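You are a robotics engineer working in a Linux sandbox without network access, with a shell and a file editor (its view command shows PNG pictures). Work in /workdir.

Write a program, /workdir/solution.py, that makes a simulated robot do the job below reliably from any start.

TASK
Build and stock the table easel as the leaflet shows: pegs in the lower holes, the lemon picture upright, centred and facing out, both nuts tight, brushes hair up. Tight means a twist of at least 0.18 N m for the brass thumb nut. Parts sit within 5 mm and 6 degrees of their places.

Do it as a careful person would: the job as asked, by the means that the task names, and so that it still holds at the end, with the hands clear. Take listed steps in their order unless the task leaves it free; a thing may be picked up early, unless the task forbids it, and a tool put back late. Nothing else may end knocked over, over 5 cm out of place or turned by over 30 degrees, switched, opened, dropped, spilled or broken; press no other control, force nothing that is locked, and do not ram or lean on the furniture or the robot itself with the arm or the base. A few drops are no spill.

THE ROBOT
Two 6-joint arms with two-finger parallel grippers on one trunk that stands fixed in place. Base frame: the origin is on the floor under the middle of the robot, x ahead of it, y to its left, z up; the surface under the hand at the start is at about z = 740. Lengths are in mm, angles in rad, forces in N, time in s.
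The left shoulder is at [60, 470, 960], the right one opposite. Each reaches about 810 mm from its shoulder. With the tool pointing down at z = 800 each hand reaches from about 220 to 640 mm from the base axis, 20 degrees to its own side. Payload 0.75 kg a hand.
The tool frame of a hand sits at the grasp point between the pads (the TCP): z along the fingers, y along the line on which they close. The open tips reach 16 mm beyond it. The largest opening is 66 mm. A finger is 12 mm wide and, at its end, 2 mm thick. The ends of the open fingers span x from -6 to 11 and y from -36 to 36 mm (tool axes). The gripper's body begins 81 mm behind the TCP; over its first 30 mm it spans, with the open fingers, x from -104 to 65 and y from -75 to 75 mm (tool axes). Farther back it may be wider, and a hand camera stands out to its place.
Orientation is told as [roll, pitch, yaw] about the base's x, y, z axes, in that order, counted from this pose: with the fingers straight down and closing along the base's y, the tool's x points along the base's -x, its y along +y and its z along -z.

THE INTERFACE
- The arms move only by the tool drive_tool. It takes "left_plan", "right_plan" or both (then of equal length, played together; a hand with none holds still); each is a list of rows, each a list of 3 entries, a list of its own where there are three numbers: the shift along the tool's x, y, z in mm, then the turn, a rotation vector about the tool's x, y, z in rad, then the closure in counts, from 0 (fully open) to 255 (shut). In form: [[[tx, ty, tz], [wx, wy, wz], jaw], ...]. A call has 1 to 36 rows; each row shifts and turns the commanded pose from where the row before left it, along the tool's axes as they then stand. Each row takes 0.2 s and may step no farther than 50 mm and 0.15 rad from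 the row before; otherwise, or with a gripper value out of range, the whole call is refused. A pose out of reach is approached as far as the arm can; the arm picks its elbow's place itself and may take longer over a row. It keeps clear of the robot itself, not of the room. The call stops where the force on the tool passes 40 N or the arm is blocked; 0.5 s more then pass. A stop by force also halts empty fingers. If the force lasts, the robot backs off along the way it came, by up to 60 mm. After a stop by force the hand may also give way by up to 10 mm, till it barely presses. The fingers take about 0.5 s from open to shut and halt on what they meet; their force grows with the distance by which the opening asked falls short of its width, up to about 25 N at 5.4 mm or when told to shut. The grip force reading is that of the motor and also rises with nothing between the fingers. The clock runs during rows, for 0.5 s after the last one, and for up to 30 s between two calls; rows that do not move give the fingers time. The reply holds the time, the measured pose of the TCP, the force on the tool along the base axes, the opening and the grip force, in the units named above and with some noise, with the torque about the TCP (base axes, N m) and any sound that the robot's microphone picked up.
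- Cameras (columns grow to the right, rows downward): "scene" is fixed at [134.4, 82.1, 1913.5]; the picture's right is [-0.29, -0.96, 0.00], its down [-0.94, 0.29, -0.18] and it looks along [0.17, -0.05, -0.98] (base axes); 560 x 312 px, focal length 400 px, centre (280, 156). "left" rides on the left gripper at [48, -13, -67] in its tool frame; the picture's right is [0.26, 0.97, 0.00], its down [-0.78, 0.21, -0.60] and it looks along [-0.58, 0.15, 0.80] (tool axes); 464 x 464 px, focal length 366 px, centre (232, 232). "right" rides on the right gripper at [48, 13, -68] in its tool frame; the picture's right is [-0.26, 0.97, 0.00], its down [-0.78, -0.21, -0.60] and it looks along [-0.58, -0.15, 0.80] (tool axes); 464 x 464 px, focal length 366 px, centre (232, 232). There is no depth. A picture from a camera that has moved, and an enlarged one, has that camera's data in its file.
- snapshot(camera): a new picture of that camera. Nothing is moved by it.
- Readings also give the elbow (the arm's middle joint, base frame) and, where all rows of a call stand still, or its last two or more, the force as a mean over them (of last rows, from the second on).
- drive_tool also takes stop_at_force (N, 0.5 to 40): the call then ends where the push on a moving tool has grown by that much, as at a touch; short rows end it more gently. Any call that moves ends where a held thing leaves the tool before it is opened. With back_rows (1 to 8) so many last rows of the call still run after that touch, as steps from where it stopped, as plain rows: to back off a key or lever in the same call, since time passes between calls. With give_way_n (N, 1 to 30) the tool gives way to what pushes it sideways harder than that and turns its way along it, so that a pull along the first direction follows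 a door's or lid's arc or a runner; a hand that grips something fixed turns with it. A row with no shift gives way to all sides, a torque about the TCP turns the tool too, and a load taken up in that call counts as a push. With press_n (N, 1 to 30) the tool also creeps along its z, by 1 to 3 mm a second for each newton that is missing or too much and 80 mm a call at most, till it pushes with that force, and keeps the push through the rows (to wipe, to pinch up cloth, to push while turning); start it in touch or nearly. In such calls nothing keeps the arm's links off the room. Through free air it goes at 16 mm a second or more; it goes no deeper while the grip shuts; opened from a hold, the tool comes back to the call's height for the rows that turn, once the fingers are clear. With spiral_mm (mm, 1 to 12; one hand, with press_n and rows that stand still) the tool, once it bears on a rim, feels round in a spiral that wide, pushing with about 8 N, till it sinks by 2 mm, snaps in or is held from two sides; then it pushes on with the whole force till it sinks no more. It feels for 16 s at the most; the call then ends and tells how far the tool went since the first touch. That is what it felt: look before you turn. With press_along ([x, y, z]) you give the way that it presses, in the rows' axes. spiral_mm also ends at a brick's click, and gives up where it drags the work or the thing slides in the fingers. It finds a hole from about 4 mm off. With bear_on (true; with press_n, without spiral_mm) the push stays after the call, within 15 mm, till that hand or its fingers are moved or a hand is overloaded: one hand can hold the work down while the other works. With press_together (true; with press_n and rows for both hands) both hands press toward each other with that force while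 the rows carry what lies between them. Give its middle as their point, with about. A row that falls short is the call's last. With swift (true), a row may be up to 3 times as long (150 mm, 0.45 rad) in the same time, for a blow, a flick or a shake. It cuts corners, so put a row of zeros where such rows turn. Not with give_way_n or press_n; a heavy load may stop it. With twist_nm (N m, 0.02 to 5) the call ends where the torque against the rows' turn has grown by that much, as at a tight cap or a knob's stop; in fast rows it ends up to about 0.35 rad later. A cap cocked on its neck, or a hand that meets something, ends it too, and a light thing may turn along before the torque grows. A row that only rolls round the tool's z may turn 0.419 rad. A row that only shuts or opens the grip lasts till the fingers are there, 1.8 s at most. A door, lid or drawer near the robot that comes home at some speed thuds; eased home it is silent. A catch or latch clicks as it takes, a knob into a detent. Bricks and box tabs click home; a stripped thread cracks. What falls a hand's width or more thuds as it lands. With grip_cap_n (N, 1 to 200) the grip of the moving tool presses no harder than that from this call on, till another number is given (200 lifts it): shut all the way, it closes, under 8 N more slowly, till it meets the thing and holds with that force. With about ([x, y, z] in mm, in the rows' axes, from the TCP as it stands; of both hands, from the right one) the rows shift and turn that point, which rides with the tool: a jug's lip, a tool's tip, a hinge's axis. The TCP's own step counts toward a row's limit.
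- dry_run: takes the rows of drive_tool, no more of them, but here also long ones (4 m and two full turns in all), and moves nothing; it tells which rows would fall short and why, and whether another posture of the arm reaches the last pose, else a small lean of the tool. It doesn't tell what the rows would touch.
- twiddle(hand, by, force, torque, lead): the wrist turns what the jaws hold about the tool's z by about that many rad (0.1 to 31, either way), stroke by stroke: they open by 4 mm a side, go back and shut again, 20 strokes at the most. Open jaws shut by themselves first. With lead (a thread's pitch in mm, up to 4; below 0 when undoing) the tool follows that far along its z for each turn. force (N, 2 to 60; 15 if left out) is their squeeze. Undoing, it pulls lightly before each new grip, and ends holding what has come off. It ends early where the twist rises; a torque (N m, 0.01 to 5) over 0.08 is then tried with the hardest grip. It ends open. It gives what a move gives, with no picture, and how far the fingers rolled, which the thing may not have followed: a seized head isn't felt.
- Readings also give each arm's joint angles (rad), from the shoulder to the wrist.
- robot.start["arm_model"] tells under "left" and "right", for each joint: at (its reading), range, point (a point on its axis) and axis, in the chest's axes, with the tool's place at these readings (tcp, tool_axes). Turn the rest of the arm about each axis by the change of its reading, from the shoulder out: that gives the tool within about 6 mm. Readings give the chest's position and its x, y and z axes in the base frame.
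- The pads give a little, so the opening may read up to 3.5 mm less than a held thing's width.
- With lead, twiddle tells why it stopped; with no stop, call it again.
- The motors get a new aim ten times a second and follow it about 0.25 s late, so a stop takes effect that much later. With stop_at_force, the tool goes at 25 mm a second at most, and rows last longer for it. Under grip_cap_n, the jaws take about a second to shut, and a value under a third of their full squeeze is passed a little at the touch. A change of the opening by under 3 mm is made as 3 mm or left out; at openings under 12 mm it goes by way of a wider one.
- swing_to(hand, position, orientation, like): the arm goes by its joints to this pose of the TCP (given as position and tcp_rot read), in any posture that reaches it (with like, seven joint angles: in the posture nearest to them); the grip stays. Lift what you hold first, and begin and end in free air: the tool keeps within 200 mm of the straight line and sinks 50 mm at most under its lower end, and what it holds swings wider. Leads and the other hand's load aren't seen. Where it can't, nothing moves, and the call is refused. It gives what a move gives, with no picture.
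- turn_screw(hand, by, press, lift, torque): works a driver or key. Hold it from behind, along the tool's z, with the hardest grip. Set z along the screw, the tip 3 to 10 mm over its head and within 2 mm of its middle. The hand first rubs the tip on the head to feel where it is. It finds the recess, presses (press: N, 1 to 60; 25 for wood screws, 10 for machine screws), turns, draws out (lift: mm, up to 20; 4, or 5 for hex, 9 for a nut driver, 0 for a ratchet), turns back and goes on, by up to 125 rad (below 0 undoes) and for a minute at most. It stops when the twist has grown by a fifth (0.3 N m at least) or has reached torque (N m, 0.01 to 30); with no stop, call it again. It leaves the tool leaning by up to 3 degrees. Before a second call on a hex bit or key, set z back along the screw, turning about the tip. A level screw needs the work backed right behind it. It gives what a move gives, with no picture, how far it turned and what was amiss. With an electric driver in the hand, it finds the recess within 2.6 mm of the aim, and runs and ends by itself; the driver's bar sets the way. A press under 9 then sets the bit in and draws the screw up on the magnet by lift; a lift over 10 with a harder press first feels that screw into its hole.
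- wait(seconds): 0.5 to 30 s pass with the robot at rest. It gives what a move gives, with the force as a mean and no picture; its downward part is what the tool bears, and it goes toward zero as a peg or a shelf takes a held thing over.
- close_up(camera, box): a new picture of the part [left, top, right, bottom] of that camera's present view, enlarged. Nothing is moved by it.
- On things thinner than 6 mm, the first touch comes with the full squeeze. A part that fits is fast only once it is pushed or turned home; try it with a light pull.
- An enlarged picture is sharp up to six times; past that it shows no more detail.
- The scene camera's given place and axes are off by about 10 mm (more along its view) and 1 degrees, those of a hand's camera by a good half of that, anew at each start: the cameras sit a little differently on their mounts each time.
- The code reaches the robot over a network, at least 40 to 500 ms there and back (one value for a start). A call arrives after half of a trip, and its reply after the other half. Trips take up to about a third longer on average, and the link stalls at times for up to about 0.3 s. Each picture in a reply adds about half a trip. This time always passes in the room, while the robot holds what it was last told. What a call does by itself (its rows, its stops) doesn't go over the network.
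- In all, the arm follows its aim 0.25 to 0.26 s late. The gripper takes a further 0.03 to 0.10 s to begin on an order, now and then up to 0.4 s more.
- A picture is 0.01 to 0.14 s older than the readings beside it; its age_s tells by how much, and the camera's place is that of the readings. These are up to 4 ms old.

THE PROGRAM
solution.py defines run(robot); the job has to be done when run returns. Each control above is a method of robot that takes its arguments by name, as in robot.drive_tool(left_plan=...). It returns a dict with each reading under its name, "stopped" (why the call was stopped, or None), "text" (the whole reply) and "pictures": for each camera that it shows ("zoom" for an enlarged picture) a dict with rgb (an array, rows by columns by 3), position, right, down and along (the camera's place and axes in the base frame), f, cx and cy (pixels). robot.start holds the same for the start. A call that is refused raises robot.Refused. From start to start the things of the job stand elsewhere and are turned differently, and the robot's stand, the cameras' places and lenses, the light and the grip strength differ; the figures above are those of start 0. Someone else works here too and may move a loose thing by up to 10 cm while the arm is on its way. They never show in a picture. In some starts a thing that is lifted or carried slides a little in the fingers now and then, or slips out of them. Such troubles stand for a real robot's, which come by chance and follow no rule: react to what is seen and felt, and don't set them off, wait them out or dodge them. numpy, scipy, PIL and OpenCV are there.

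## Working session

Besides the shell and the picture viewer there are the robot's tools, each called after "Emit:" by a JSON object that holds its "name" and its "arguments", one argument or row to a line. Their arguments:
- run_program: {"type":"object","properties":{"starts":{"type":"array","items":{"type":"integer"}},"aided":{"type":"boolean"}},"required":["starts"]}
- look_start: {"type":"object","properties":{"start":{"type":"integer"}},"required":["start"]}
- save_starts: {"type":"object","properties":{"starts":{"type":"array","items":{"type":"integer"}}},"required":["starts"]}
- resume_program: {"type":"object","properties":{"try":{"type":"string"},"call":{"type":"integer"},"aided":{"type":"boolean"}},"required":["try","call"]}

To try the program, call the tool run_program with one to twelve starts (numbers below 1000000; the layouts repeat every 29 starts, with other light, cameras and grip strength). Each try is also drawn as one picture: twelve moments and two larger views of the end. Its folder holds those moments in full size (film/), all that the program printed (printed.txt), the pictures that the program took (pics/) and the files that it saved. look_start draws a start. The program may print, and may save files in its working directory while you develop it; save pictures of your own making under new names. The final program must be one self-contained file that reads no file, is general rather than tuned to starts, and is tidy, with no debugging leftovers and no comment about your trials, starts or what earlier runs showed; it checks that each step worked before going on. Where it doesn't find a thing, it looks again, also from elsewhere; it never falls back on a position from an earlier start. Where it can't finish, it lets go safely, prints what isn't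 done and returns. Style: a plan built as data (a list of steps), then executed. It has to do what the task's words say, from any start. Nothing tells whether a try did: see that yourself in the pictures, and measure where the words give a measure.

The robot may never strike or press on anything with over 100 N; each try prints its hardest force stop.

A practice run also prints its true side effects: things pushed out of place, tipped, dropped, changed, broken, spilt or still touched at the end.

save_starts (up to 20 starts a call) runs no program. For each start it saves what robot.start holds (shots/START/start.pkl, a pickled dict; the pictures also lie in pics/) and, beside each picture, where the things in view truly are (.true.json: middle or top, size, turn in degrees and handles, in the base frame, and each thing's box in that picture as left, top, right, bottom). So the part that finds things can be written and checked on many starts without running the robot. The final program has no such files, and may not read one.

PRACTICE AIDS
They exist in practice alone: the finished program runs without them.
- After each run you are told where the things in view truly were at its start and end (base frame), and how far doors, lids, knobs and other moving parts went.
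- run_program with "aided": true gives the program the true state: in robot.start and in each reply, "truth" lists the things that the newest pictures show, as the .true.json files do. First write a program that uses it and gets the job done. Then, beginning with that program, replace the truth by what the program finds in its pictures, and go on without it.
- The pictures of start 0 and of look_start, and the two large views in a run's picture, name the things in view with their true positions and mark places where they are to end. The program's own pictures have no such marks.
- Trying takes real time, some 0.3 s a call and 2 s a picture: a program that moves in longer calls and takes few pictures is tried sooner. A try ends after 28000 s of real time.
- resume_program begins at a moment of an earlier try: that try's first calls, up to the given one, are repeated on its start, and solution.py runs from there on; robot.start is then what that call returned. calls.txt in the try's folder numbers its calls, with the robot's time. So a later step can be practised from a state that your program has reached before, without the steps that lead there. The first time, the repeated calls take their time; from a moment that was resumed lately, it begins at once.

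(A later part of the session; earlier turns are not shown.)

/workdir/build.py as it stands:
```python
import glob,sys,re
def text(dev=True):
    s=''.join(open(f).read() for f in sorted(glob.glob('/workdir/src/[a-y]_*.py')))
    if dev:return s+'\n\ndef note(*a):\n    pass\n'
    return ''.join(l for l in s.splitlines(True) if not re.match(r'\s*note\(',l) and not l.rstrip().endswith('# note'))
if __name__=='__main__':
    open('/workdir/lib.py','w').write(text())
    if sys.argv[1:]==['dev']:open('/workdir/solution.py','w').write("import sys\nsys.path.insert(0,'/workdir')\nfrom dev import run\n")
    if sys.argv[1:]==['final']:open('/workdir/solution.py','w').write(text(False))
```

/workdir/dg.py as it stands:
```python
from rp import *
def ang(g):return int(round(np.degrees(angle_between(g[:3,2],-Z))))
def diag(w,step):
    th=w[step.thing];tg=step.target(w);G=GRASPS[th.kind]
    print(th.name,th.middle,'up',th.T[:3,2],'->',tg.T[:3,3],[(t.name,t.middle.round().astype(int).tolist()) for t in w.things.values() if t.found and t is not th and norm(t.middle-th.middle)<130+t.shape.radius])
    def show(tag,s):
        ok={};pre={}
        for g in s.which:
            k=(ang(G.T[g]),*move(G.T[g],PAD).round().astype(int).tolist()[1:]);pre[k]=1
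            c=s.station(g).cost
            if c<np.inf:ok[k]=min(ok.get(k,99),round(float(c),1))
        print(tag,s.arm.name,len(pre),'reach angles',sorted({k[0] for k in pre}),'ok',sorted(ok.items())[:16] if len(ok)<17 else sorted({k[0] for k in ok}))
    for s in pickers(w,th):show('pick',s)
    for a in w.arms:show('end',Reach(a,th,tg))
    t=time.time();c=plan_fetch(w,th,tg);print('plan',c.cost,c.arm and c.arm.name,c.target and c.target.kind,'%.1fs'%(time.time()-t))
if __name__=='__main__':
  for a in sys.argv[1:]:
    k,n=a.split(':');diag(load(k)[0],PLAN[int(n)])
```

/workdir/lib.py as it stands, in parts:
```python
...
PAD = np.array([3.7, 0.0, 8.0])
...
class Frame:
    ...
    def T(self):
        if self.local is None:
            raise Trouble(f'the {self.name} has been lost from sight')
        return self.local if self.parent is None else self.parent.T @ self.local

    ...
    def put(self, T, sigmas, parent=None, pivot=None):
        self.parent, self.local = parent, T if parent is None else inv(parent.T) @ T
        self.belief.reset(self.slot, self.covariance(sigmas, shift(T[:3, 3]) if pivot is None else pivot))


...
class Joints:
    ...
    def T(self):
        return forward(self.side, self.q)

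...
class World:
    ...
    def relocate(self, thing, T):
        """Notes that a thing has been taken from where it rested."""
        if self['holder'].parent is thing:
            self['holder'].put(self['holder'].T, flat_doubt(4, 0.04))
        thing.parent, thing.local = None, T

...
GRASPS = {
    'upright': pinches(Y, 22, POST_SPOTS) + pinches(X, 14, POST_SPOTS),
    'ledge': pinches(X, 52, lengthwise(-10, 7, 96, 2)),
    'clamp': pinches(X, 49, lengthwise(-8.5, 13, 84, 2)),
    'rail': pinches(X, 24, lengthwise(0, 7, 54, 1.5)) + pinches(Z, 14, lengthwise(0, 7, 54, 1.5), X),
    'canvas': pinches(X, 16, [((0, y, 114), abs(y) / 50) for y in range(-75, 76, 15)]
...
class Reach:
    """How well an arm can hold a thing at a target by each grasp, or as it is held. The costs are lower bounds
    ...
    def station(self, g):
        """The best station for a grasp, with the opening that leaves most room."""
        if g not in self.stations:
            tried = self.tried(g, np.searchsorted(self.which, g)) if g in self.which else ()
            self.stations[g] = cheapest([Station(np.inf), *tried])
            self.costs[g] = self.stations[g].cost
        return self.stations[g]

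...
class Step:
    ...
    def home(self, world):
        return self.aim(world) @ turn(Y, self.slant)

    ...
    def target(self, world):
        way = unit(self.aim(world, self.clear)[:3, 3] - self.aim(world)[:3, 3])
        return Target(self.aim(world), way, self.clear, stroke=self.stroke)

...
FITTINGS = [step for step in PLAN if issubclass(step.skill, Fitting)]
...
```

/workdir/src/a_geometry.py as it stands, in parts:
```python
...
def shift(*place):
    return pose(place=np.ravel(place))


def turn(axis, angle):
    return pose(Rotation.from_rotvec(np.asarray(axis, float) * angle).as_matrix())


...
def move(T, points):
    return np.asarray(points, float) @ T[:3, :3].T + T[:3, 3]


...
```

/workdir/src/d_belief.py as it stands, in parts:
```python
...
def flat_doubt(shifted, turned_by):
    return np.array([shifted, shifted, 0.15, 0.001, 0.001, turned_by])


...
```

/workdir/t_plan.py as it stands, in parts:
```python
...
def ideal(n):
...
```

```bash
cd /workdir; cat > t_a.py <<'E'
from rp import *
import t_plan
from dg import ang
w=t_plan.ideal(15)
w['peg 2'].put(w['peg 1'].T@shift(40,0,0),flat_doubt(1,.01))
if len(sys.argv)>1:w['base'].put(shift(float(sys.argv[1]),float(sys.argv[2]),740)@turn(Z,np.radians(float(sys.argv[3]))),flat_doubt(1,.01))
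for step in FITTINGS:
    th=w[step.thing];G=GRASPS[th.kind];tg=step.target(w);out=[]
    for a in w.arms:
        s=Reach(a,th,tg);ok={}
        for g in s.which[np.argsort(s.costs[s.which])][:80]:
            c=s.station(g).cost
            if c<np.inf:k=(ang(G.T[g]),int(move(G.T[g],PAD)[1 if th.kind!='upright' else 2]),'xyz'[np.abs(G.T[g][:3,1]).argmax()]);ok[k]=min(ok.get(k,99),round(float(c),1))
        out.append((a.name,len(s.which),sorted(ok.items(),key=lambda x:x[1])[:4]))
    print(th.name,*out,sep='  ')
    w.relocate(th,step.home(w))
E
OMP_NUM_THREADS=1 python3 t_a.py | cut -c1-260; echo; OMP_NUM_THREADS=1 python3 t_a.py 569 50 0| cut -c1-260; grep "STEP\|TROUBLE" v/mock15.log | uniq -c | head -30
```

```text
upright 1  ('left', 88, [((90, 210, 'y'), 2.2), ((90, 190, 'y'), 2.6), ((80, 170, 'y'), 2.8), ((100, 230, 'y'), 2.9)])  ('right', 0, [])
upright 2  ('left', 430, [((110, 210, 'y'), 0.0), ((100, 150, 'y'), 0.0), ((110, 230, 'y'), 0.0), ((100, 170, 'y'), 0.0)])  ('right', 0, [])
peg 1  ('left', 26, [((36, 0, 'y'), 0.5), ((30, 0, 'y'), 0.6), ((42, 0, 'y'), 0.6), ((54, 0, 'y'), 0.7)])  ('right', 16, [((60, 0, 'y'), 2.5), ((54, 0, 'y'), 4.4), ((66, 0, 'y'), 4.4), ((30, 0, 'y'), 4.6)])
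peg 2  ('left', 32, [((60, 0, 'y'), 0.1), ((24, 0, 'y'), 0.1), ((42, 0, 'y'), 0.1), ((36, 0, 'y'), 0.1)])  ('right', 0, [])
ledge  ('left', 0, [])  ('right', 0, [])
canvas  ('left', 141, [((60, 78, 'x'), 2.1), ((70, 75, 'x'), 2.1), ((70, 78, 'x'), 2.1), ((80, 75, 'x'), 2.2)])  ('right', 0, [])
clamp  ('left', 6, [((100, 84, 'x'), 2.6), ((100, 70, 'x'), 3.0), ((100, 56, 'x'), 3.7)])  ('right', 0, [])
rail  ('left', 358, [])  ('right', 2, [])
nut 1  ('left', 5, [((72, 0, 'y'), 4.3)])  ('right', 0, [])
nut 2  ('left', 21, [((72, 0, 'y'), 0.9), ((66, 0, 'y'), 1.2), ((60, 0, 'y'), 1.4), ((54, 0, 'y'), 1.7)])  ('right', 0, [])
green pot  ('left', 0, [])  ('right', 19, [((60, 0, 'y'), 1.0), ((20, 0, 'y'), 1.6), ((30, 0, 'y'), 1.7), ((50, 0, 'y'), 1.7)])
yellow pot  ('left', 10, [((60, 0, 'y'), 3.1), ((50, 0, 'y'), 3.8), ((70, 0, 'y'), 3.9), ((80, 0, 'y'), 7.5)])  ('right', 17, [((30, 0, 'y'), 2.1), ((60, 0, 'y'), 2.1), ((40, 0, 'y'), 2.2), ((50, 0, 'y'), 2.5)])
cup  ('left', 0, [])  ('right', 14, [((40, 0, 'y'), 0.3), ((50, 0, 'y'), 0.9), ((30, 0, 'y'), 1.0), ((60, 0, 'y'), 3.3)])
red brush  ('left', 0, [])  ('right', 29, [((60, 0, 'y'), 0.7), ((50, 0, 'y'), 0.7), ((80, 0, 'y'), 0.8), ((70, 0, 'y'), 0.8)])
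blue brush  ('left', 0, [])  ('right', 38, [((60, 0, 'y'), 0.2), ((80, 0, 'y'), 0.2), ((50, 0, 'y'), 0.2), ((70, 0, 'y'), 0.2)])

upright 1  ('left', 264, [((90, 230, 'y'), 0.1), ((80, 230, 'y'), 0.1), ((80, 210, 'y'), 0.1), ((80, 190, 'y'), 0.1)])  ('right', 0, [])
upright 2  ('left', 806, [((110, 170, 'y'), 0.0), ((100, 130, 'y'), 0.0), ((120, 230, 'y'), 0.0), ((110, 190, 'y'), 0.0)])  ('right', 0, [])
peg 1  ('left', 32, [((54, 0, 'y'), 0.1), ((42, 0, 'y'), 0.1), ((30, 0, 'y'), 0.2), ((60, 0, 'y'), 0.2)])  ('right', 24, [((42, 0, 'y'), 0.8), ((36, 0, 'y'), 0.9), ((30, 0, 'y'), 1.0), ((48, 0, 'y'), 1.1)])
peg 2  ('left', 36, [((12, 0, 'y'), 0.0), ((24, 0, 'y'), 0.0), ((66, 0, 'y'), 0.0), ((54, 0, 'y'), 0.1)])  ('right', 0, [])
ledge  ('left', 47, [((70, 96, 'x'), 0.6), ((60, 96, 'x'), 0.9), ((80, 96, 'x'), 1.1), ((70, 63, 'x'), 2.2)])  ('right', 0, [])
canvas  ('left', 313, [((80, 78, 'x'), 2.0), ((90, 75, 'x'), 2.0), ((80, 75, 'x'), 2.0), ((70, 78, 'x'), 2.0)])  ('right', 31, [((70, -75, 'x'), 3.3), ((70, -78, 'x'), 3.3), ((80, -75, 'x'), 3.3), ((80, -78, 'x'), 3.4)])
clamp  ('left', 117, [((80, 84, 'x'), 0.1), ((80, 70, 'x'), 0.1), ((80, 56, 'x'), 0.1), ((80, 42, 'x'), 0.1)])  ('right', 0, [])
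rail  ('left', 734, [])  ('right', 36, [])
nut 1  ('left', 15, [((66, 0, 'y'), 1.4), ((60, 0, 'y'), 1.5), ((72, 0, 'y'), 5.8)])  ('right', 2, [((72, 0, 'y'), 2.0)])
nut 2  ('left', 27, [((72, 0, 'y'), 0.8), ((66, 0, 'y'), 1.0), ((60, 0, 'y'), 1.4), ((54, 0, 'y'), 1.7)])  ('right', 0, [])
green pot  ('left', 8, [((70, 0, 'y'), 3.6), ((50, 0, 'y'), 4.0), ((60, 0, 'y'), 4.1)])  ('right', 21, [((60, 0, 'y'), 0.9), ((10, 0, 'y'), 1.1), ((20, 0, 'y'), 1.5), ((50, 0, 'y'), 1.6)])
yellow pot  ('left', 14, [((60, 0, 'y'), 2.1), ((40, 0, 'y'), 2.4), ((70, 0, 'y'), 2.5), ((50, 0, 'y'), 2.6)])  ('right', 19, [((20, 0, 'y'), 1.6), ((60, 0, 'y'), 1.6), ((30, 0, 'y'), 1.8), ((40, 0, 'y'), 2.0)])
cup  ('left', 6, [])  ('right', 18, [((30, 0, 'y'), 0.1), ((40, 0, 'y'), 0.3), ((50, 0, 'y'), 0.5), ((20, 0, 'y'), 0.6)])
red brush  ('left', 11, [])  ('right', 40, [((50, 0, 'y'), 0.1), ((70, 0, 'y'), 0.1), ((40, 0, 'y'), 0.2), ((60, 0, 'y'), 0.2)])
blue brush  ('left', 0, [])  ('right', 50, [((40, 0, 'y'), 0.0), ((70, 0, 'y'), 0.0), ((50, 0, 'y'), 0.0), ((80, 0, 'y'), 0.1)])
      1 c0 p0 STEP upright 1
      1 c0 p0 STEP upright 2
      1 c0 p0 STEP peg 1
      1 c0 p0 STEP peg 2
      1 c0 p0 STEP ledge
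      9 c0 p0 TROUBLE there is no way to grasp the ledge
      1 c0 p0 STEP canvas
      1 c0 p0 STEP clamp
      1 c0 p0 STEP rail
      9 c0 p0 TROUBLE there is no way to grasp the rail
      1 c0 p0 STEP nut 1
      2 c0 p0 TROUBLE the nut 1 could not be got hold of
```

```bash
cd /workdir; cat v/m2.txt; ls; wc -l src/*.py
```

```text
__pycache__
build.py
caldata.pkl
caldata2.pkl
calfit.py
calfit2.py
calfit3.py
calposes.pkl
ck
dev.py
dev_loop.py
dg.py
ed.py
errfit.py
fake.py
fingfit.py
fric.py
g2.py
geo18.pkl
geo_fit.pkl
geofit.py
getcal.py
gfit.py
gfit2.py
gfit3.py
harness.py
kin.py
lg.sh
lib.py
mock.py
mont.py
nutcases.pkl
offs.pkl
old_dev.py
old_z_dev.py
ov.py
parts.py
pics
replay.py
rp.py
runs
rv.py
shots
snap
solution.py
src
src_bak1
src_bak2
src_bak3
start0
t1.py
t_a.py
t_b.py
t_c.py
t_cal.py
t_canvas.py
t_find.py
t_goal.py
t_mem.py
t_peg.py
t_plan.py
t_r.py
t_route.py
t_tn.py
t_tr.py
th.py
truth.py
v
vis.py
   167 src/a_geometry.py
   208 src/b_shapes.py
   211 src/c_vision.py
   145 src/d_belief.py
   182 src/e_arm.py
   239 src/f_world.py
   321 src/g_find.py
   289 src/h_grasp.py
   337 src/i_skills.py
   233 src/j_nuts.py
   215 src/k_plan.py
  2547 total
```

```bash
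cd /workdir; ps aux | grep -v grep | grep -E "python|mock" ; ls -la v/m2.txt v/mock*.log
```

```text
agent     9078  0.0  0.0   7696  3216 ?        S    11:29   0:00 timeout 500 python3 mock.py 16
-rw-r--r-- 1 agent agent     0 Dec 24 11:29 v/m2.txt
-rw-r--r-- 1 agent agent 29643 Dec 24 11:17 v/mock0.log
-rw-r--r-- 1 agent agent 30164 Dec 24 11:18 v/mock1.log
-rw-r--r-- 1 agent agent 23879 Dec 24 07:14 v/mock10.log
-rw-r--r-- 1 agent agent 26810 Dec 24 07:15 v/mock11.log
-rw-r--r-- 1 agent agent  4744 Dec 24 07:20 v/mock12.log
-rw-r--r-- 1 agent agent     0 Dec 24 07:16 v/mock13.log
-rw-r--r-- 1 agent agent 23467 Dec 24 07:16 v/mock14.log
-rw-r--r-- 1 agent agent 22663 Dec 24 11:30 v/mock15.log
-rw-r--r-- 1 agent agent 11096 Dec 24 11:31 v/mock16.log
-rw-r--r-- 1 agent agent     0 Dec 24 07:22 v/mock17.log
-rw-r--r-- 1 agent agent     0 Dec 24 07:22 v/mock18.log
-rw-r--r-- 1 agent agent     0 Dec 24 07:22 v/mock19.log
-rw-r--r-- 1 agent agent 31944 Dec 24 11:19 v/mock2.log
-rw-r--r-- 1 agent agent 31084 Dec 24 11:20 v/mock3.log
-rw-r--r-- 1 agent agent 30603 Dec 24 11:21 v/mock4.log
-rw-r--r-- 1 agent agent 32069 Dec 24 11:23 v/mock5.log
-rw-r--r-- 1 agent agent 33034 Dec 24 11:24 v/mock6.log
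-rw-r--r-- 1 agent agent 32786 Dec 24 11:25 v/mock7.log
-rw-r--r-- 1 agent agent 30798 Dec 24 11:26 v/mock8.log
-rw-r--r-- 1 agent agent 24395 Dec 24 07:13 v/mock9.log
```

```bash
cd /workdir; cat src/h_grasp.py src/k_plan.py
```

```text
# ---------------------------------------------------------------- choosing grasps

@dataclass
class Grasps:
    """Tool poses in a thing's frame, with the width that each takes and a cost."""
    T: np.ndarray
    width: np.ndarray
    cost: np.ndarray

    def __add__(self, more):
        return Grasps(*(np.concatenate(pair) for pair in zip(vars(self).values(), vars(more).values())))


def pinches(closing, width, spots, ahead=-Z, angles=range(0, 360, 10)):
    """Grasps that close along an axis at some points, given with costs, and come from a fan of directions."""
    tools, costs = [], []
    for (point, cost), angle, sign in itertools.product(spots, angles, (1, -1)):
        along = move(turn(closing, np.radians(angle)), ahead)
        axes = np.c_[np.cross(sign * closing, along), sign * closing, along]
        tools.append(pose(axes, point - axes @ PAD))
        costs.append(cost)
    return Grasps(np.array(tools), np.full(len(costs), float(width)), np.array(costs, float))


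def lengthwise(x, z, farthest, weight):
    return [((x, y, z), weight * abs(y) / 50) for y in np.linspace(-farthest, farthest, 13)]


POST_SPOTS = [((0, 0, z), abs(z - 120) / 40) for z in range(10, 231, 20)]
GRASPS = {
    'upright': pinches(Y, 22, POST_SPOTS) + pinches(X, 14, POST_SPOTS),
    'ledge': pinches(X, 52, lengthwise(-10, 7, 96, 2)),
    'clamp': pinches(X, 49, lengthwise(-8.5, 13, 84, 2)),
    'rail': pinches(X, 24, lengthwise(0, 7, 54, 1.5)) + pinches(Z, 14, lengthwise(0, 7, 54, 1.5), X),
    'canvas': pinches(X, 16, [((0, y, 114), abs(y) / 50) for y in range(-75, 76, 15)]
                      + [((0, y, z), 2) for y in (-78, 78) for z in (55, 70, 85, 100)]),
    'peg': pinches(Y, 14, [((0, 0, 34), 0)], angles=range(0, 181, 6)),
    'nut': pinches(Y, 25.5, [((0, 0, 13), 0)], angles=range(0, 91, 6))
    + pinches(Y, 25.5, [((0, 0, 8), 1)], angles=range(108, 181, 12)),
    'cup': pinches(Y, 49.5, [((0, 0, 43), 0)], angles=range(0, 91, 10))
    + pinches(Y, 44.5, [((0, 0, 14), 2)], angles=range(90, 181, 15)),
    **{f'{colour} pot': pinches(Y, 31.5, [((0, 0, 32), 0)], angles=range(0, 91, 10))
       + pinches(Y, 30, [((0, 0, 10), 2)], angles=range(90, 181, 15)) for colour in ('yellow', 'green')},
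    **{f'{colour} brush': pinches(Y, 11, [((0, 0, 80), 0), ((0, 0, 55), 1.5), ((0, 0, 112), 1.5)], angles=range(20, 141, 10))
       for colour in ('red', 'blue')}}
HOVER, RETREAT = 70.0, 50.0
LEANS = np.array([0, 0.15, 0.25, 0.35, 0.43, 0.5])
LAID_DOWN = ('upright', 'peg', 'red brush', 'blue brush')


def backed(tool, distance):
    return tool @ shift(0, 0, -distance)


def tipped(lean):
    """A canvas that is too far for an upright hand is pulled forward by its top, so that its holder tips."""
    return turn_about((-30, 0, -HOLDER_FLOOR), Y, -lean)


def forked(lean):
    """How the open hand is set against a grasp to reach over the top of a canvas that it is going to tip."""
    return turn_about((8, 0, 130), Y, -1.6 * lean) @ shift(-20 * (lean > 0), 0, 0)


def hand_at(arm, tool, opening):
    """An arm's links at a tool pose and backed off from there."""
    return [part for back in (0, RETREAT) for part in arm.placed(inverse(arm.side, backed(tool, back)), opening)]


@dataclass
class Target:
    """Where a thing is to go, the straight way by which it comes in, seen from there, what will be beside
    it, and how far it is to be turned clockwise there."""
    T: np.ndarray
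    out: np.ndarray
    distance: float
    beside: tuple = ()
    kind: str = 'fitted'
    stroke: float = 0.0


def on_table(T):
    return Target(T, Z, 35.0, kind='table')


def aloft(T, beside=()):
    return Target(T, Z, 0.0, beside, 'aloft')


@dataclass
class Station:
    """Where a tool takes or leaves a thing, how wide it opens there, and how far it tips the thing."""
    cost: float
    tool: np.ndarray = None
    opening: float = 0.0
    lean: float = 0.0


def cheapest(choices):
    return min(choices, key=lambda choice: choice.cost)


class Reach:
    """How well an arm can hold a thing at a target by each grasp, or as it is held. The costs are lower bounds
    until worked out. After setbacks chance has a say in them, so that other ways are tried."""

    def __init__(self, arm, thing, target, wanted=None, turns=48, leans=(0,), held=False):
        self.arm, self.thing, self.target, self.held = arm, thing, target, held
        self.grasps = Grasps(inv(thing.local)[None], np.array([arm.width]), np.zeros(1)) if held else GRASPS[thing.kind]
        self.floor = thing.shape.bottom(target.T) if target.kind == 'table' else TABLE_Z
        self.which = np.flatnonzero(np.ones(len(self.grasps.T)) if wanted is None else wanted)
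        self.tools = target.T @ symmetries(thing.shape, turns).repeat(len(leans), 0) @ self.grasps.T[self.which, None]
        self.leans, self.stations = np.resize(leans, self.tools.shape[1]), {}
        self.strain = np.square(self.leans / 0.35) + self.lift_off_table()
        forks, tips = (target.T @ np.array([way(lean) for lean in self.leans]) @ inv(target.T) for way in (forked, tipped))
        shares = np.linspace(0, 1, 4 + int(target.distance / 50))
        self.postures = inverse(arm.side, np.stack(
            [backed(forks @ self.tools, share * (RETREAT if target.kind == 'fitted' else HOVER)) for share in (1, 0.6, 0.25, 0)]
            + [tips @ shift(share * target.distance * target.out) @ self.tools for share in shares]
            + [target.T @ turn(Z, -angle) @ inv(target.T) @ self.tools for angle in np.arange(target.stroke, 0, -0.2)[::-1]], 2))
        room = slack(self.postures).min(-1)
        fine = (room > (-0.02 if held else 0.02)) & (np.abs(np.diff(self.postures, axis=-2)).max((-1, -2)) < 0.7)
        self.strain += np.where(fine, sum(3 * np.square(np.maximum(1 - room / ample, 0)) for ample in (0.35, 0.12)), np.inf)
        self.strain += arm.world.random.uniform(0, np.clip(arm.world.setbacks - 1, 0, 4), room.shape)
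        self.strain += (0.2 if thing.kind in KEPT_UPRIGHT else 0.03) * np.nan_to_num(self.postures[..., 4, 5]) ** 2
        self.costs, some = np.full(len(self.grasps.T), np.inf), self.strain.min(1) < np.inf
        self.which, self.tools, self.postures, self.strain = (a[some] for a in (self.which, self.tools, self.postures, self.strain))
        self.costs[self.which] = self.strain.min(1)

    def lift_off_table(self):
        """Raises the tools where the fingers would touch the table; gives the cost of that."""
        lowest = (self.tools[..., 2, :3:2] @ np.vstack([FINGER_TIP, FINGER_ROOT])[:, ::2].T).min(-1) + self.tools[..., 2, 3]
        rise = np.maximum(self.floor + 2 - lowest, 0)
        self.tools[..., 2, 3] += rise * (not self.held)
        level = (np.abs(self.tools[..., 2, 1]) < 0.2) & (self.tools[..., 2, 2] < 0.3)
        return np.where((rise < 6.5) & (level | (self.target.kind != 'table')), np.square(rise / 4), np.inf)

    def station(self, g):
        """The best station for a grasp, with the opening that leaves most room."""
        if g not in self.stations:
            tried = self.tried(g, np.searchsorted(self.which, g)) if g in self.which else ()
            self.stations[g] = cheapest([Station(np.inf), *tried])
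            self.costs[g] = self.stations[g].cost
        return self.stations[g]

    def tried(self, g, row):
        obstacles = self.arm.world.placed([self.thing]) + [(PLATFORM, np.eye(4)), *self.target.beside]
        width, some, best = self.grasps.width[g], np.flatnonzero(self.strain[row] < np.inf), np.inf

        def room(postures, opening, *more):
            return arm_clearance(self.arm, postures, obstacles + list(more), opening, floor=self.floor - 5) + 2.5 * self.held

        def cost(least):
            return np.where(least > 1, np.square(np.maximum(7 - least, 0)) / 8, np.inf)

        rooms = room(self.postures[row, some, 4], width) if len(some) else np.zeros(0)
        bounds = self.strain[row, some] + cost(rooms)
        for k in np.argsort(bounds)[:16]:
            if bounds[k] >= best - 0.2:
                break
            postures, lean = self.postures[row, some[k]], self.leans[some[k]]
            laden = room(postures[4:], width).min()
            openings = np.unique(np.minimum(width + np.array([WIDEST] if lean else [7, 12, 18, 28]), WIDEST))
            previous = np.inf
            for opening in openings if laden > 1 else ():
                itself = [] if self.held else [(self.thing.shape, self.target.T)]
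                least = min(laden, room(postures[:4], opening, *itself).min())
                total = self.strain[row, some[k]] + cost(least) + (openings[-1] - opening) / 50
                if total >= previous:
                    break
                yield Station(total, self.tools[row, some[k]], opening, lean)
                best, previous = min(best, total), total


@dataclass
class Carry:
    """One arm's way of taking a thing to a target."""
    cost: float
    arm: Arm = None
    width: float = 0.0
    pick: Station = None
    drop: Station = None
    target: Target = None


def link(start, end, liking=0.0):
    """The best carry between two reaches of an arm."""
    best, own = Carry(np.inf), start.grasps.cost + liking
    for _ in range(1500):
        g = (own + start.costs + end.costs).argmin()
        if own[g] + start.costs[g] + end.costs[g] >= best.cost - 0.2:
            break
        if g not in end.stations:
            end.station(g)
        elif g not in start.stations:
            start.station(g)
        if g in start.stations and g in end.stations:
            best = cheapest([best, Carry(own[g] + start.costs[g] + end.costs[g], start.arm, start.grasps.width[g],
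                                         start.station(g), end.station(g), end.target)])
    return best


def free_places(world, thing, count, ys, height=0.0, tumbled=False):
    """Random places within some bounds of y, well clear of everything, on the table or about that high above it."""
    lying = thing.kind in LAID_DOWN and not height
    rest = Template(thing.shape, thing.shape.settled(X) if lying else Z)
    places = []
    for _ in range(count // 2):
        poses = np.array([rest.pose(spot) for spot in world.random.uniform((250, ys[0], -np.pi), (620, ys[1], np.pi), (80, 3))])
        poses[:, 2, 3] += height * world.random.uniform(0.6, 1.4, len(poses))
        if tumbled:
            poses[:, :3, :3] = Rotation.from_quat(world.random.normal(size=(len(poses), 4))).as_matrix()
        skins = SKINS[thing.kind] @ poses[:, :3, :3].transpose(0, 2, 1) + poses[:, None, :3, 3]
        room = clearance(skins, np.zeros(skins.shape[1]), world.placed([thing]), TABLE_Z if height else 0, 70)
        inside = ((skins[..., :2] > world.table[0] + 25) & (skins[..., :2] < world.table[1] - 25)).all((1, 2))
        spots = move(inv(world['base'].T), poses[:, :3, 3]) - (0, 50, 0)
        places += list(poses[inside & ((spots[:, 0] < 0) | (np.abs(spots[:, 1]) > 260)) & (room > (60 if height else 24))])
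        if len(places) >= count:
            break
    return places[:count]


def pickers(world, thing):
    """The reaches for a thing where it is: in a hand, on the table or on the easel."""
    giver = world.holder_of(thing)
    if giver:
        return [Reach(world.other(giver), thing, aloft(thing.T, hand_at(giver, giver.T, giver.width + 20)))]
    place = on_table(thing.T) if thing.parent is None else Target(thing.T, Z, 0.0)
    leans = LEANS if world['holder'].parent is thing else (0,)
    return [Reach(arm, thing, place, turns=72, leans=leans) for arm in world.arms]


def possible(reaches):
    return any(reach.station(g).cost < np.inf for reach in reaches for g in reach.which[np.argsort(reach.costs[reach.which])])


def relay(starts, ends, height, tumbled):
    """The whole cost and the first carry of the best way found by a place on the table or, at a height, by the
    other hand."""
    thing, world, options, by_air = starts[0].thing, starts[0].arm.world, [], height > 0
    count = 80 if thing.shape.symmetry or tumbled else 30
    for T in free_places(world, thing, count, (-250, 250 if by_air else 600), height, tumbled):
        place = aloft(T) if by_air else on_table(T)
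        drops, picks = ([Reach(each.arm, thing, place, each.costs < np.inf, 12) for each in some] for some in (starts, ends))
        options += [(start, drop, pick, end) for start, drop in zip(starts, drops) for pick, end in zip(picks, ends)
                    if not by_air or start.arm is not end.arm]
    total, best, own = np.inf, None, GRASPS[thing.kind].cost
    for _ in range(40):
        bounds = [(own + a.costs + b.costs).min() + (own + c.costs + d.costs).min() for a, b, c, d in options]
        if min(bounds, default=np.inf) >= total - 0.5:
            break
        start, drop, pick, end = options.pop(np.argmin(bounds))
        towards = world.random.uniform(-1, 1, 2) * (0.02, 1.5 * (not thing.shape.symmetry)) * by_air
        first = link(start, drop, np.c_[start.grasps.T[:, 1, 3], start.grasps.T[:, 2, 2]] @ towards)
        if first.cost < np.inf:
            if by_air:
                pick.target = aloft(drop.target.T, hand_at(first.arm, first.drop.tool, first.width + 20))
            cost = first.cost + link(pick, end).cost
            total, best = (cost, first) if cost < total else (total, best)
    return total, best


def plan_fetch(world, thing, target):
    """The first carry that brings a thing toward a target: straight there, to the table or to the other hand."""
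    starts, ends = pickers(world, thing), [Reach(arm, thing, target) for arm in world.arms]
    best = cheapest(link(start, end) for start in starts for end in ends if start.arm is end.arm)
    total, handy = best.cost, thing.shape.radius > 60 and thing.kind != 'upright'
    for height, tumbled, detour in ((0, False, 4), (150, False, 6 if handy else 14), (220, True, 18)):
        if total > detour + 1.5 and (height or thing.kind != 'canvas') and all(map(possible, (starts, ends))):
            cost, first = relay(starts, ends, height, tumbled)
            total, best = (cost + detour, first) if cost + detour < total else (total, best)
    return replace(best, cost=total)


def plan_moves(world, thing, ys):
    """Carries of a thing to free places on the table, the best first."""
    carries = [link(start, Reach(start.arm, thing, on_table(T), start.costs < np.inf, 12))
               for start, T in itertools.product(pickers(world, thing), free_places(world, thing, 30, ys))]
    return sorted((carry for carry in carries if carry.cost < np.inf), key=lambda carry: carry.cost)


def station_for(arm, target):
    """The best way to bring what a hand holds to a target."""
    station = Reach(arm, arm.load, target, held=True).station(0)
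    if station.cost == np.inf:
        raise Trouble(f'the {arm.load.name} cannot be brought there as it is held')
    return station


# ---------------------------------------------------------------- the plan

BOTH, FLAT, RAIL_TOP = tuple(POSTS), np.eye(4), POST_LENGTH + 13.1
PEG_PLACES = {name: shift(11, y, PEG_HOLE) @ turn(Y, -np.pi / 2) for name, y in POSTS.items()}
WELL_PLACES = {colour: shift(*at, PLATE_Z + 1) for colour, at in WELLS.items()}
PLAN = [
    Step('upright 1', Fitting, EASEL, shift(0, -70, 0), SOCKET_DEPTH + 15, SOCKET_DEPTH, 0.9),
    Step('upright 2', Fitting, EASEL, shift(0, 70, 0), SOCKET_DEPTH + 15, SOCKET_DEPTH, 0.9),
    Step('peg 1', Fitting, EASEL, PEG_PLACES['upright 1'], 35, 18, 0.9, BOTH[:1], out=(-1, 0, 0)),
    Step('peg 2', Fitting, EASEL, PEG_PLACES['upright 2'], 35, 18, 0.9, BOTH[1:], out=(-1, 0, 0)),
    Step('ledge', Fitting, EASEL, shift(0, 0, 62.3), STUD_TOP - 50, POST_LENGTH - 62.3, 1.3, BOTH),
    Step('canvas', Fitting, EASEL, shift(-15.5, 0, 76.5), 25, 7, 1.8, BOTH, out=(-0.25, 0, 1), slant=0.14),
    Step('clamp', Fitting, EASEL, shift(0, 0, 198), STUD_TOP - 186, POST_LENGTH - 206, 1.3, BOTH),
    Step('rail', Fitting, EASEL, shift(0, 0, POST_LENGTH), 38, STUD_TOP - POST_LENGTH, 0.9, BOTH),
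    Step('nut 1', Threading, EASEL, shift(0, -70, RAIL_TOP), 27, 12.2, 0.6, BOTH[:1], stroke=0.5),
    Step('nut 1', Tightening, EASEL, shift(0, -70, RAIL_TOP), 27, 12.2, 0.6, BOTH[:1]),
    Step('nut 2', Threading, EASEL, shift(0, 70, RAIL_TOP), 27, 12.2, 0.6, BOTH[1:], stroke=0.5),
    Step('nut 2', Tightening, EASEL, shift(0, 70, RAIL_TOP), 27, 12.2, 0.6, BOTH[1:]),
    Step('canvas', Centring, EASEL, shift(-15.5, 0, 76.5), 25, 7, 1.8, BOTH),
    Step('green pot', Fitting, FLAT, WELL_PLACES['green'], 34, 19, 0.9),
    Step('yellow pot', Fitting, FLAT, WELL_PLACES['yellow'], 34, 19, 0.9),
    Step('cup', Fitting, FLAT, WELL_PLACES['teal'], 34, 19, 1.5),
    Step('red brush', Fitting, FLAT, WELL_PLACES['red'], 34, 19, 1.5, lean=16),
    Step('blue brush', Fitting, FLAT, WELL_PLACES['blue'], 34, 19, 1.5, lean=16)]
FITTINGS = [step for step in PLAN if issubclass(step.skill, Fitting)]
TWINS = {'upright 1': 'upright 2', 'peg 1': 'peg 2', 'nut 1': 'nut 2'}
MIDDLE = (-150, 150)


def imagined(world, moves=()):
    """A copy of the world in which some things have been moved."""
    dream = copy.deepcopy(world, {id(world.robot): world.robot})
    for name, T in moves:
        dream.relocate(dream[name], T)
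    return dream


def rehearse(dream, last=None):
    """Goes through the plan in an imagined world; gives the steps whose things cannot be fetched."""
    blocked = []
    for step in FITTINGS[:last]:
        if step.thing not in dream.done:
            if plan_fetch(dream, dream[step.thing], step.target(dream)).cost == np.inf:
                blocked.append(step.thing)
            dream.relocate(dream[step.thing], step.home(dream))
    return blocked


def deal_twins(world):
    """Gives like things to those of their places that are reached more easily."""
    dream = imagined(world)
    for step, following in zip(FITTINGS, FITTINGS[1:]):
        if TWINS.get(step.thing) == following.thing and step.thing not in world.done:
            costs = np.array([[min(plan_fetch(dream, dream[one.thing], other.target(dream)).cost, 50)
                               for other in (step, following)] for one in (step, following)])
            note('twins', step.thing, costs.ravel())
            if costs.trace() > costs[::-1].trace() + 0.5:
                for each in (world, dream):
                    each.swap(step.thing, following.thing)
        if step.thing not in world.done:
            dream.relocate(dream[step.thing], step.home(dream))


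def loose_neighbours(world, thing):
    """The things of the job that still lie about and may bar the way to a thing, the likeliest first."""
    others = [world[step.thing] for step in FITTINGS if step.thing not in world.done and step.thing != thing.name]
    apart = {other: norm(other.middle - thing.middle) - other.shape.radius for other in others if other.found}
    return [other for other in sorted(apart, key=apart.get)[:3] if apart[other] < thing.shape.radius + 150]


def clearings(world, thing):
    """Carries, of a thing or of its neighbours, that may make it easier to fetch."""
    for each in [thing] + loose_neighbours(world, thing):
        ys = (-800, world['base'].T[1, 3] - 330) if each.kind == 'canvas' else MIDDLE if each is thing else (-500, 600)
        for carry in plan_moves(world, each, ys)[:4]:
            yield each, carry


def unblocking(world, blocked, name):
    """A thing and a carry of it after which fewer things are blocked."""
    order = [step.thing for step in FITTINGS]
    for thing, carry in clearings(world, world[name]):
        last = max(order.index(name), order.index(thing.name)) + 1
        if set(rehearse(imagined(world, [(thing.name, carry.target.T)]), last)) <= set(blocked) - {name}:
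            return thing, carry
    return None


def make_room(world):
    """Moves what would be out of reach, or in the way, when the easel stands."""
    blocked = rehearse(imagined(world))
    note('blocked', blocked)
    for name in list(blocked):
        found = unblocking(world, blocked, name)
        if found:
            bring(*found)
            blocked.remove(name)
    deal_twins(world)


def bring(thing, carry):
    take(thing, carry)
    set_down(carry.arm, carry.target)


def clear_the_way(world, thing, target):
    """Moves a thing that cannot be fetched as it lies, or one that bars the way to it."""
    for moved, carry in clearings(world, thing):
        dream = imagined(world, [(moved.name, carry.target.T)])
        if plan_fetch(dream, dream[thing.name], target).cost < np.inf:
            return bring(moved, carry)
    for place in free_places(world, thing, 3, MIDDLE):
        carry = plan_fetch(world, thing, on_table(place))
        if carry.cost < np.inf:
            return bring(thing, carry)
    raise Trouble(f'there is no way to grasp the {thing.name}')


def fetch(world, step):
    """Gets a thing into a hand that can take it to its place; after setbacks, by a new grasp."""
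    thing, anew = world[step.thing], world.setbacks % 3 == 2
    for _ in range(7):
        for needed in (world['base'], thing):
            if not needed.found:
                sweep(world, [needed], needed.last_seen)
        arm, target = world.holder_of(thing), step.target(world)
        if arm and not anew and Reach(arm, thing, target, held=True).station(0).cost < np.inf:
            return arm
        carry, anew = plan_fetch(world, thing, target), False
        if carry.target is target:
            take(thing, carry)
        elif carry.cost < np.inf:
            bring(thing, carry)
        elif arm:
            put_aside(arm)
        else:
            clear_the_way(world, thing, target)
        note(world)
    raise Trouble(f'the {thing.name} could not be got hold of')


def put_aside(arm):
    places = [on_table(T) for T in free_places(arm.world, arm.load, 60, (-500, 500))]
    set_down(arm, min(places, key=lambda place: Reach(arm, arm.load, place, turns=12, held=True).station(0).cost))


def recover(world):
    """Notes what a hand has lost, and opens the empty hands."""
    for arm in world.arms:
        if arm.load:
            arm.send([arm.sent] * 3)
        if arm.load and arm.width < 3:
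            print(f'the {arm.load.name} has slipped out of the hand')
            arm.load.lose()
            arm.load = None
        if not arm.load and arm.width < 10:
            arm.open(40)


def carry_out(world, step):
    for world.setbacks in range(9):
        try:
            step.skill(world, step).run()
            world.done.append(step.thing)
            return
        except (Trouble, world.robot.Refused) as trouble:
            print(f'{step.thing}: {trouble}')
            note('TROUBLE', trouble)
            recover(world)
    raise Trouble(f'the {step.thing} could not be put in its place')


def inspect(world):
    """Looks at the easel from several sides; gives the steps whose things are not seen in their places."""
    base, seen = world['base'], set()
    things = [base] + [world[step.thing] for step in FITTINGS]
    for side in (1, 1, -1, -1, -1, 1, -1, 1):
        if len(seen) < len(things):
            unseen = next(thing for thing in things if thing not in seen)
            arm = nearer_arm(world, side * Y)
            postures = viewpoints(arm, (unseen.middle + world['canvas'].middle) / 2, (300, 460), (0.4, 1.4), 4000)
            if reach_any(arm, postures):
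                for thing in things:
                    thing.loosen(0.3)
                seen.update(thing for thing, shown in world.look(arm.camera, things).items() if shown)
                note('unseen', [thing.name for thing in things if thing not in seen])
    return [step for step in FITTINGS if not step.sits(world, 5)]


def let_go(world):
    """Puts down what a hand still holds, and takes both hands away."""
    for arm in sorted(world.arms, key=lambda arm: arm.load is None):
        try:
            if arm.load:
                put_aside(arm)
            park(arm)
        except (Trouble, world.robot.Refused) as trouble:
            print(trouble)
            withdraw(arm, WIDEST) if arm.load else None


def run(robot):
    world = World(robot)
    try:
        survey(world)
        make_room(world)
        for step in PLAN:
            carry_out(world, step)
        for step in inspect(world):
            print(f'Not done: the {step.thing} has left its place')
    except (Trouble, robot.Refused) as trouble:
        print(f'{trouble}. Not done:', ', '.join(dict.fromkeys(step.thing for step in PLAN[len(world.done):])))
    let_go(world)
```

```bash
cd /workdir; python3 build.py dev; cat solution.py; cat dev.py; cat harness.py; tail -5 v/mock16.log | cut -c1-200
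```

```text
import sys
sys.path.insert(0,'/workdir')
from dev import run
from harness import *
def tr(t):
    c=[x for x in S.get('truth') or [] if t.found and x['name']==KIND[t.kind] and norm(np.array(x['centre'])-t.middle)<40]
    return [(x['centre'],x['yaw']) for x in c]
def run(robot):
    w,tag,f=begin(robot)
    try:
        try:
            if tag is None:survey(w)
            S['rec']=[];note(w)
            if not getattr(w,'roomy',0):make_room(w);w.roomy=1;note(w)
            if os.path.exists('/workdir/hook.py'):exec(open('/workdir/hook.py').read())
            for k,step in enumerate(PLAN):
                if k<len(w.done):continue
                note('STEP',step.thing,step.skill.__name__)
                carry_out(w,step)
                note('truth',tr(w[step.thing]),tr(w['canvas']),tr(w['base']));note(w)
            for step in inspect(w):print('ASTRAY',step.thing)
            note('FINISHED')
        except Trouble as e:
            note('GAVE UP',e);print('GAVE UP',e)
        let_go(w)
    except Exception as e:
        note(traceback.format_exc());print('CRASH',repr(e))
    save_rec();note('END wall %.0f cpu %.0f'%(time.time()-S['t0'],time.process_time()))
import os
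os.environ.setdefault('OMP_NUM_THREADS','1');os.environ.setdefault('OPENBLAS_NUM_THREADS','1')
import pickle,time,glob,traceback,json,resource,lib
from lib import *
np.set_printoptions(precision=2,suppress=True,linewidth=220)
S={'calls':0,'pics':0,'reply':None,'log':None,'rows':0}
def fmt(a):
    if isinstance(a,(float,np.floating)):return '%.2f'%a
    if isinstance(a,(list,tuple)):return '['+' '.join(map(fmt,a))+']'
    if isinstance(a,np.ndarray) and a.ndim==1:return '('+' '.join(map(fmt,a))+')'
    return '-' if a is None else str(a)
def note(*a):
    if isinstance(a[0],World):return checkpoint(a[0],len(a[0].done))
    print(f"c{S['calls']} p{S['pics']}",*map(fmt,a),file=S['log'],flush=True)
lib.note=note
def key(r):return '%.1f_%s'%(r['time'],'_'.join('%.2f'%x for x in (r['left_joint angles'][0],r['right_joint angles'][0])))
class Counting:
    def __init__(s,robot):s.r=robot;s.start=robot.start;s.Refused=robot.Refused
    def __getattr__(s,n):
        def f(**k):
            if time.time()-S['t0']>S.get('limit',5300):raise TimeoutError('watchdog')
            r=getattr(s.r,n)(**k);S['calls']+=1;S['pics']+=n in('snapshot','close_up');S['rows']+=len(k.get('left_plan',k.get('right_plan',[])))
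            if 'left_joint angles' in r:S['reply']=r
            if r.get('truth'):S['truth']=r['truth']
            if r.get('stopped'):note('STOP',r['stopped'])
            if r.get('sound') or 'sound' in r['text'] or 'hear' in r['text']:note('SOUND',[l for l in r['text'].splitlines() if 'sound' in l or 'hear' in l])
            return r
        return f
def save_rec():
    if S.get('rec'):pickle.dump((S['reckey'],S['rec']),open(f"rec{S['recname']}.pkl",'wb'))
def checkpoint(w,tag,extra=None):
    w.call('wait',seconds=0.5);r=w.robot;w.robot=None
    pickle.dump((w,tag,extra,{k:S[k] for k in('calls','pics','rows')}),open(f"/workdir/ck/{key(S['reply'])}.pkl",'wb'));w.robot=r
    if 'rec' in S:save_rec();S['rec']=[];S['reckey']=key(S['reply']);S['recname']=S['calls']
    note('CHECKPOINT',tag,'t=%.1f'%S['reply']['time'],key(S['reply']),'rows',S['rows'],'wall %.0f cpu %.0f mb %d'%(time.time()-S['t0'],time.process_time(),resource.getrusage(0).ru_maxrss/1000))
def load(k):
    w,tag,extra,s=pickle.load(open(f'/workdir/ck/{k}.pkl','rb'))
    for t in w.things.values():t.shape=SHAPES[t.kind]
    if not hasattr(w,'setbacks'):w.setbacks=0
    if not hasattr(w,'done'):w.done=[p.thing for p in PLAN[:tag]]
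    return w,tag,extra,s
def begin(robot):
    S['log']=open('log.txt','w');S['t0']=time.time();robot=Counting(robot)
    if robot.start['time']<5:return World(robot),None,None
    k=key(robot.start);t=float(k.split('_')[0])
    ks=[os.path.basename(f)[:-4] for f in glob.glob('/workdir/ck/*_'+k.split('_',1)[1]+'.pkl')]
    w,tag,extra,s=load(min(ks,key=lambda x:abs(float(x.split('_')[0])-t)));w.robot=robot;S['calls']=s['calls'];S['reply']=robot.start
    return w,tag,extra
def overlay(w,picture,things,name):
    im=np.ascontiguousarray(picture.rgb[...,::-1]).copy()
    for t in things:
        if not t.found:continue
        line=outline(picture,picture.camera.T,t.shape,t.T,w.backdrop([t]))
        if line is None:continue
        e,c=find_edges(picture,line,3)
        for p,ee,cc in zip(line.pixels[::2],e[::2],c[::2]):
            cv2.circle(im,tuple(np.rint(p*8).astype(int)),7,(0,255,0) if cc>.3 and abs(ee)<2*line.grain else (255,0,0) if cc>.3 else (0,0,255),-1,cv2.LINE_AA,3)
    os.makedirs('ov',exist_ok=True);cv2.imwrite(f'ov_{name}.jpg',im)
study0=World.study
def study(w,pictures,things):
    things=list(things)
    if 'rec' in S:S['rec'].append(dict(call=S['calls'],q=[a.joints.reading.copy() for a in w.arms],width=[a.width for a in w.arms],pics=[(p.camera.name,cv2.imencode('.png',p.rgb,[cv2.IMWRITE_PNG_COMPRESSION,1])[1],p.focal,p.centre+0.5) for p in pictures],things=[t.name for t in things],truth=S.get('truth')))
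    r=study0(w,pictures,things)
    for k,p in enumerate(pictures):overlay(w,p,things,'%04d'%(S['calls']-len(pictures)+1+k))
    return r
if not os.environ.get('NOOV'):World.study=study
def force(arm):
    r=S['reply'];return np.array(r[arm.name+'_force']),arm.excess()*1000
KIND={'base':'easel base','upright':'easel upright','peg':'ledge peg','ledge':'canvas ledge','canvas':'small lemon canvas','clamp':'canvas clamp','rail':'easel head rail','nut':'brass thumb nut','cup':'teal water cup','yellow pot':'little yellow pot','green pot':'little green pot','red brush':'short red brush','blue brush':'short blue brush','holder':'canvas holder','rack':'peg holder'}
def true_of(t):
    tr=S.get('truth') or []
    c=[np.array(x['centre'],float) for x in tr if x['name']==KIND.get(t.kind)]
    return min(c,key=lambda p:norm(p-t.middle)) if c else None
c0 p0 push 9.20 9.20 (0.00 0.00 0.00 0.00 0.00 0.00)
c0 p0 watch lift 8.7 miss 0.00 (-0.00 0.00 0.00 0.00 -0.00 -0.00) [- - - -] ++
c0 p0 watch lift 8.7 miss 0.00 (-0.00 0.00 0.00 0.00 -0.00 -0.00) [- - - -] ++
c0 p0 watch lift 8.7 miss 0.00 (-0.00 0.00 0.00 0.00 -0.00 -0.00) [- - - -] +++
c0 p0 STEP nut 2
```

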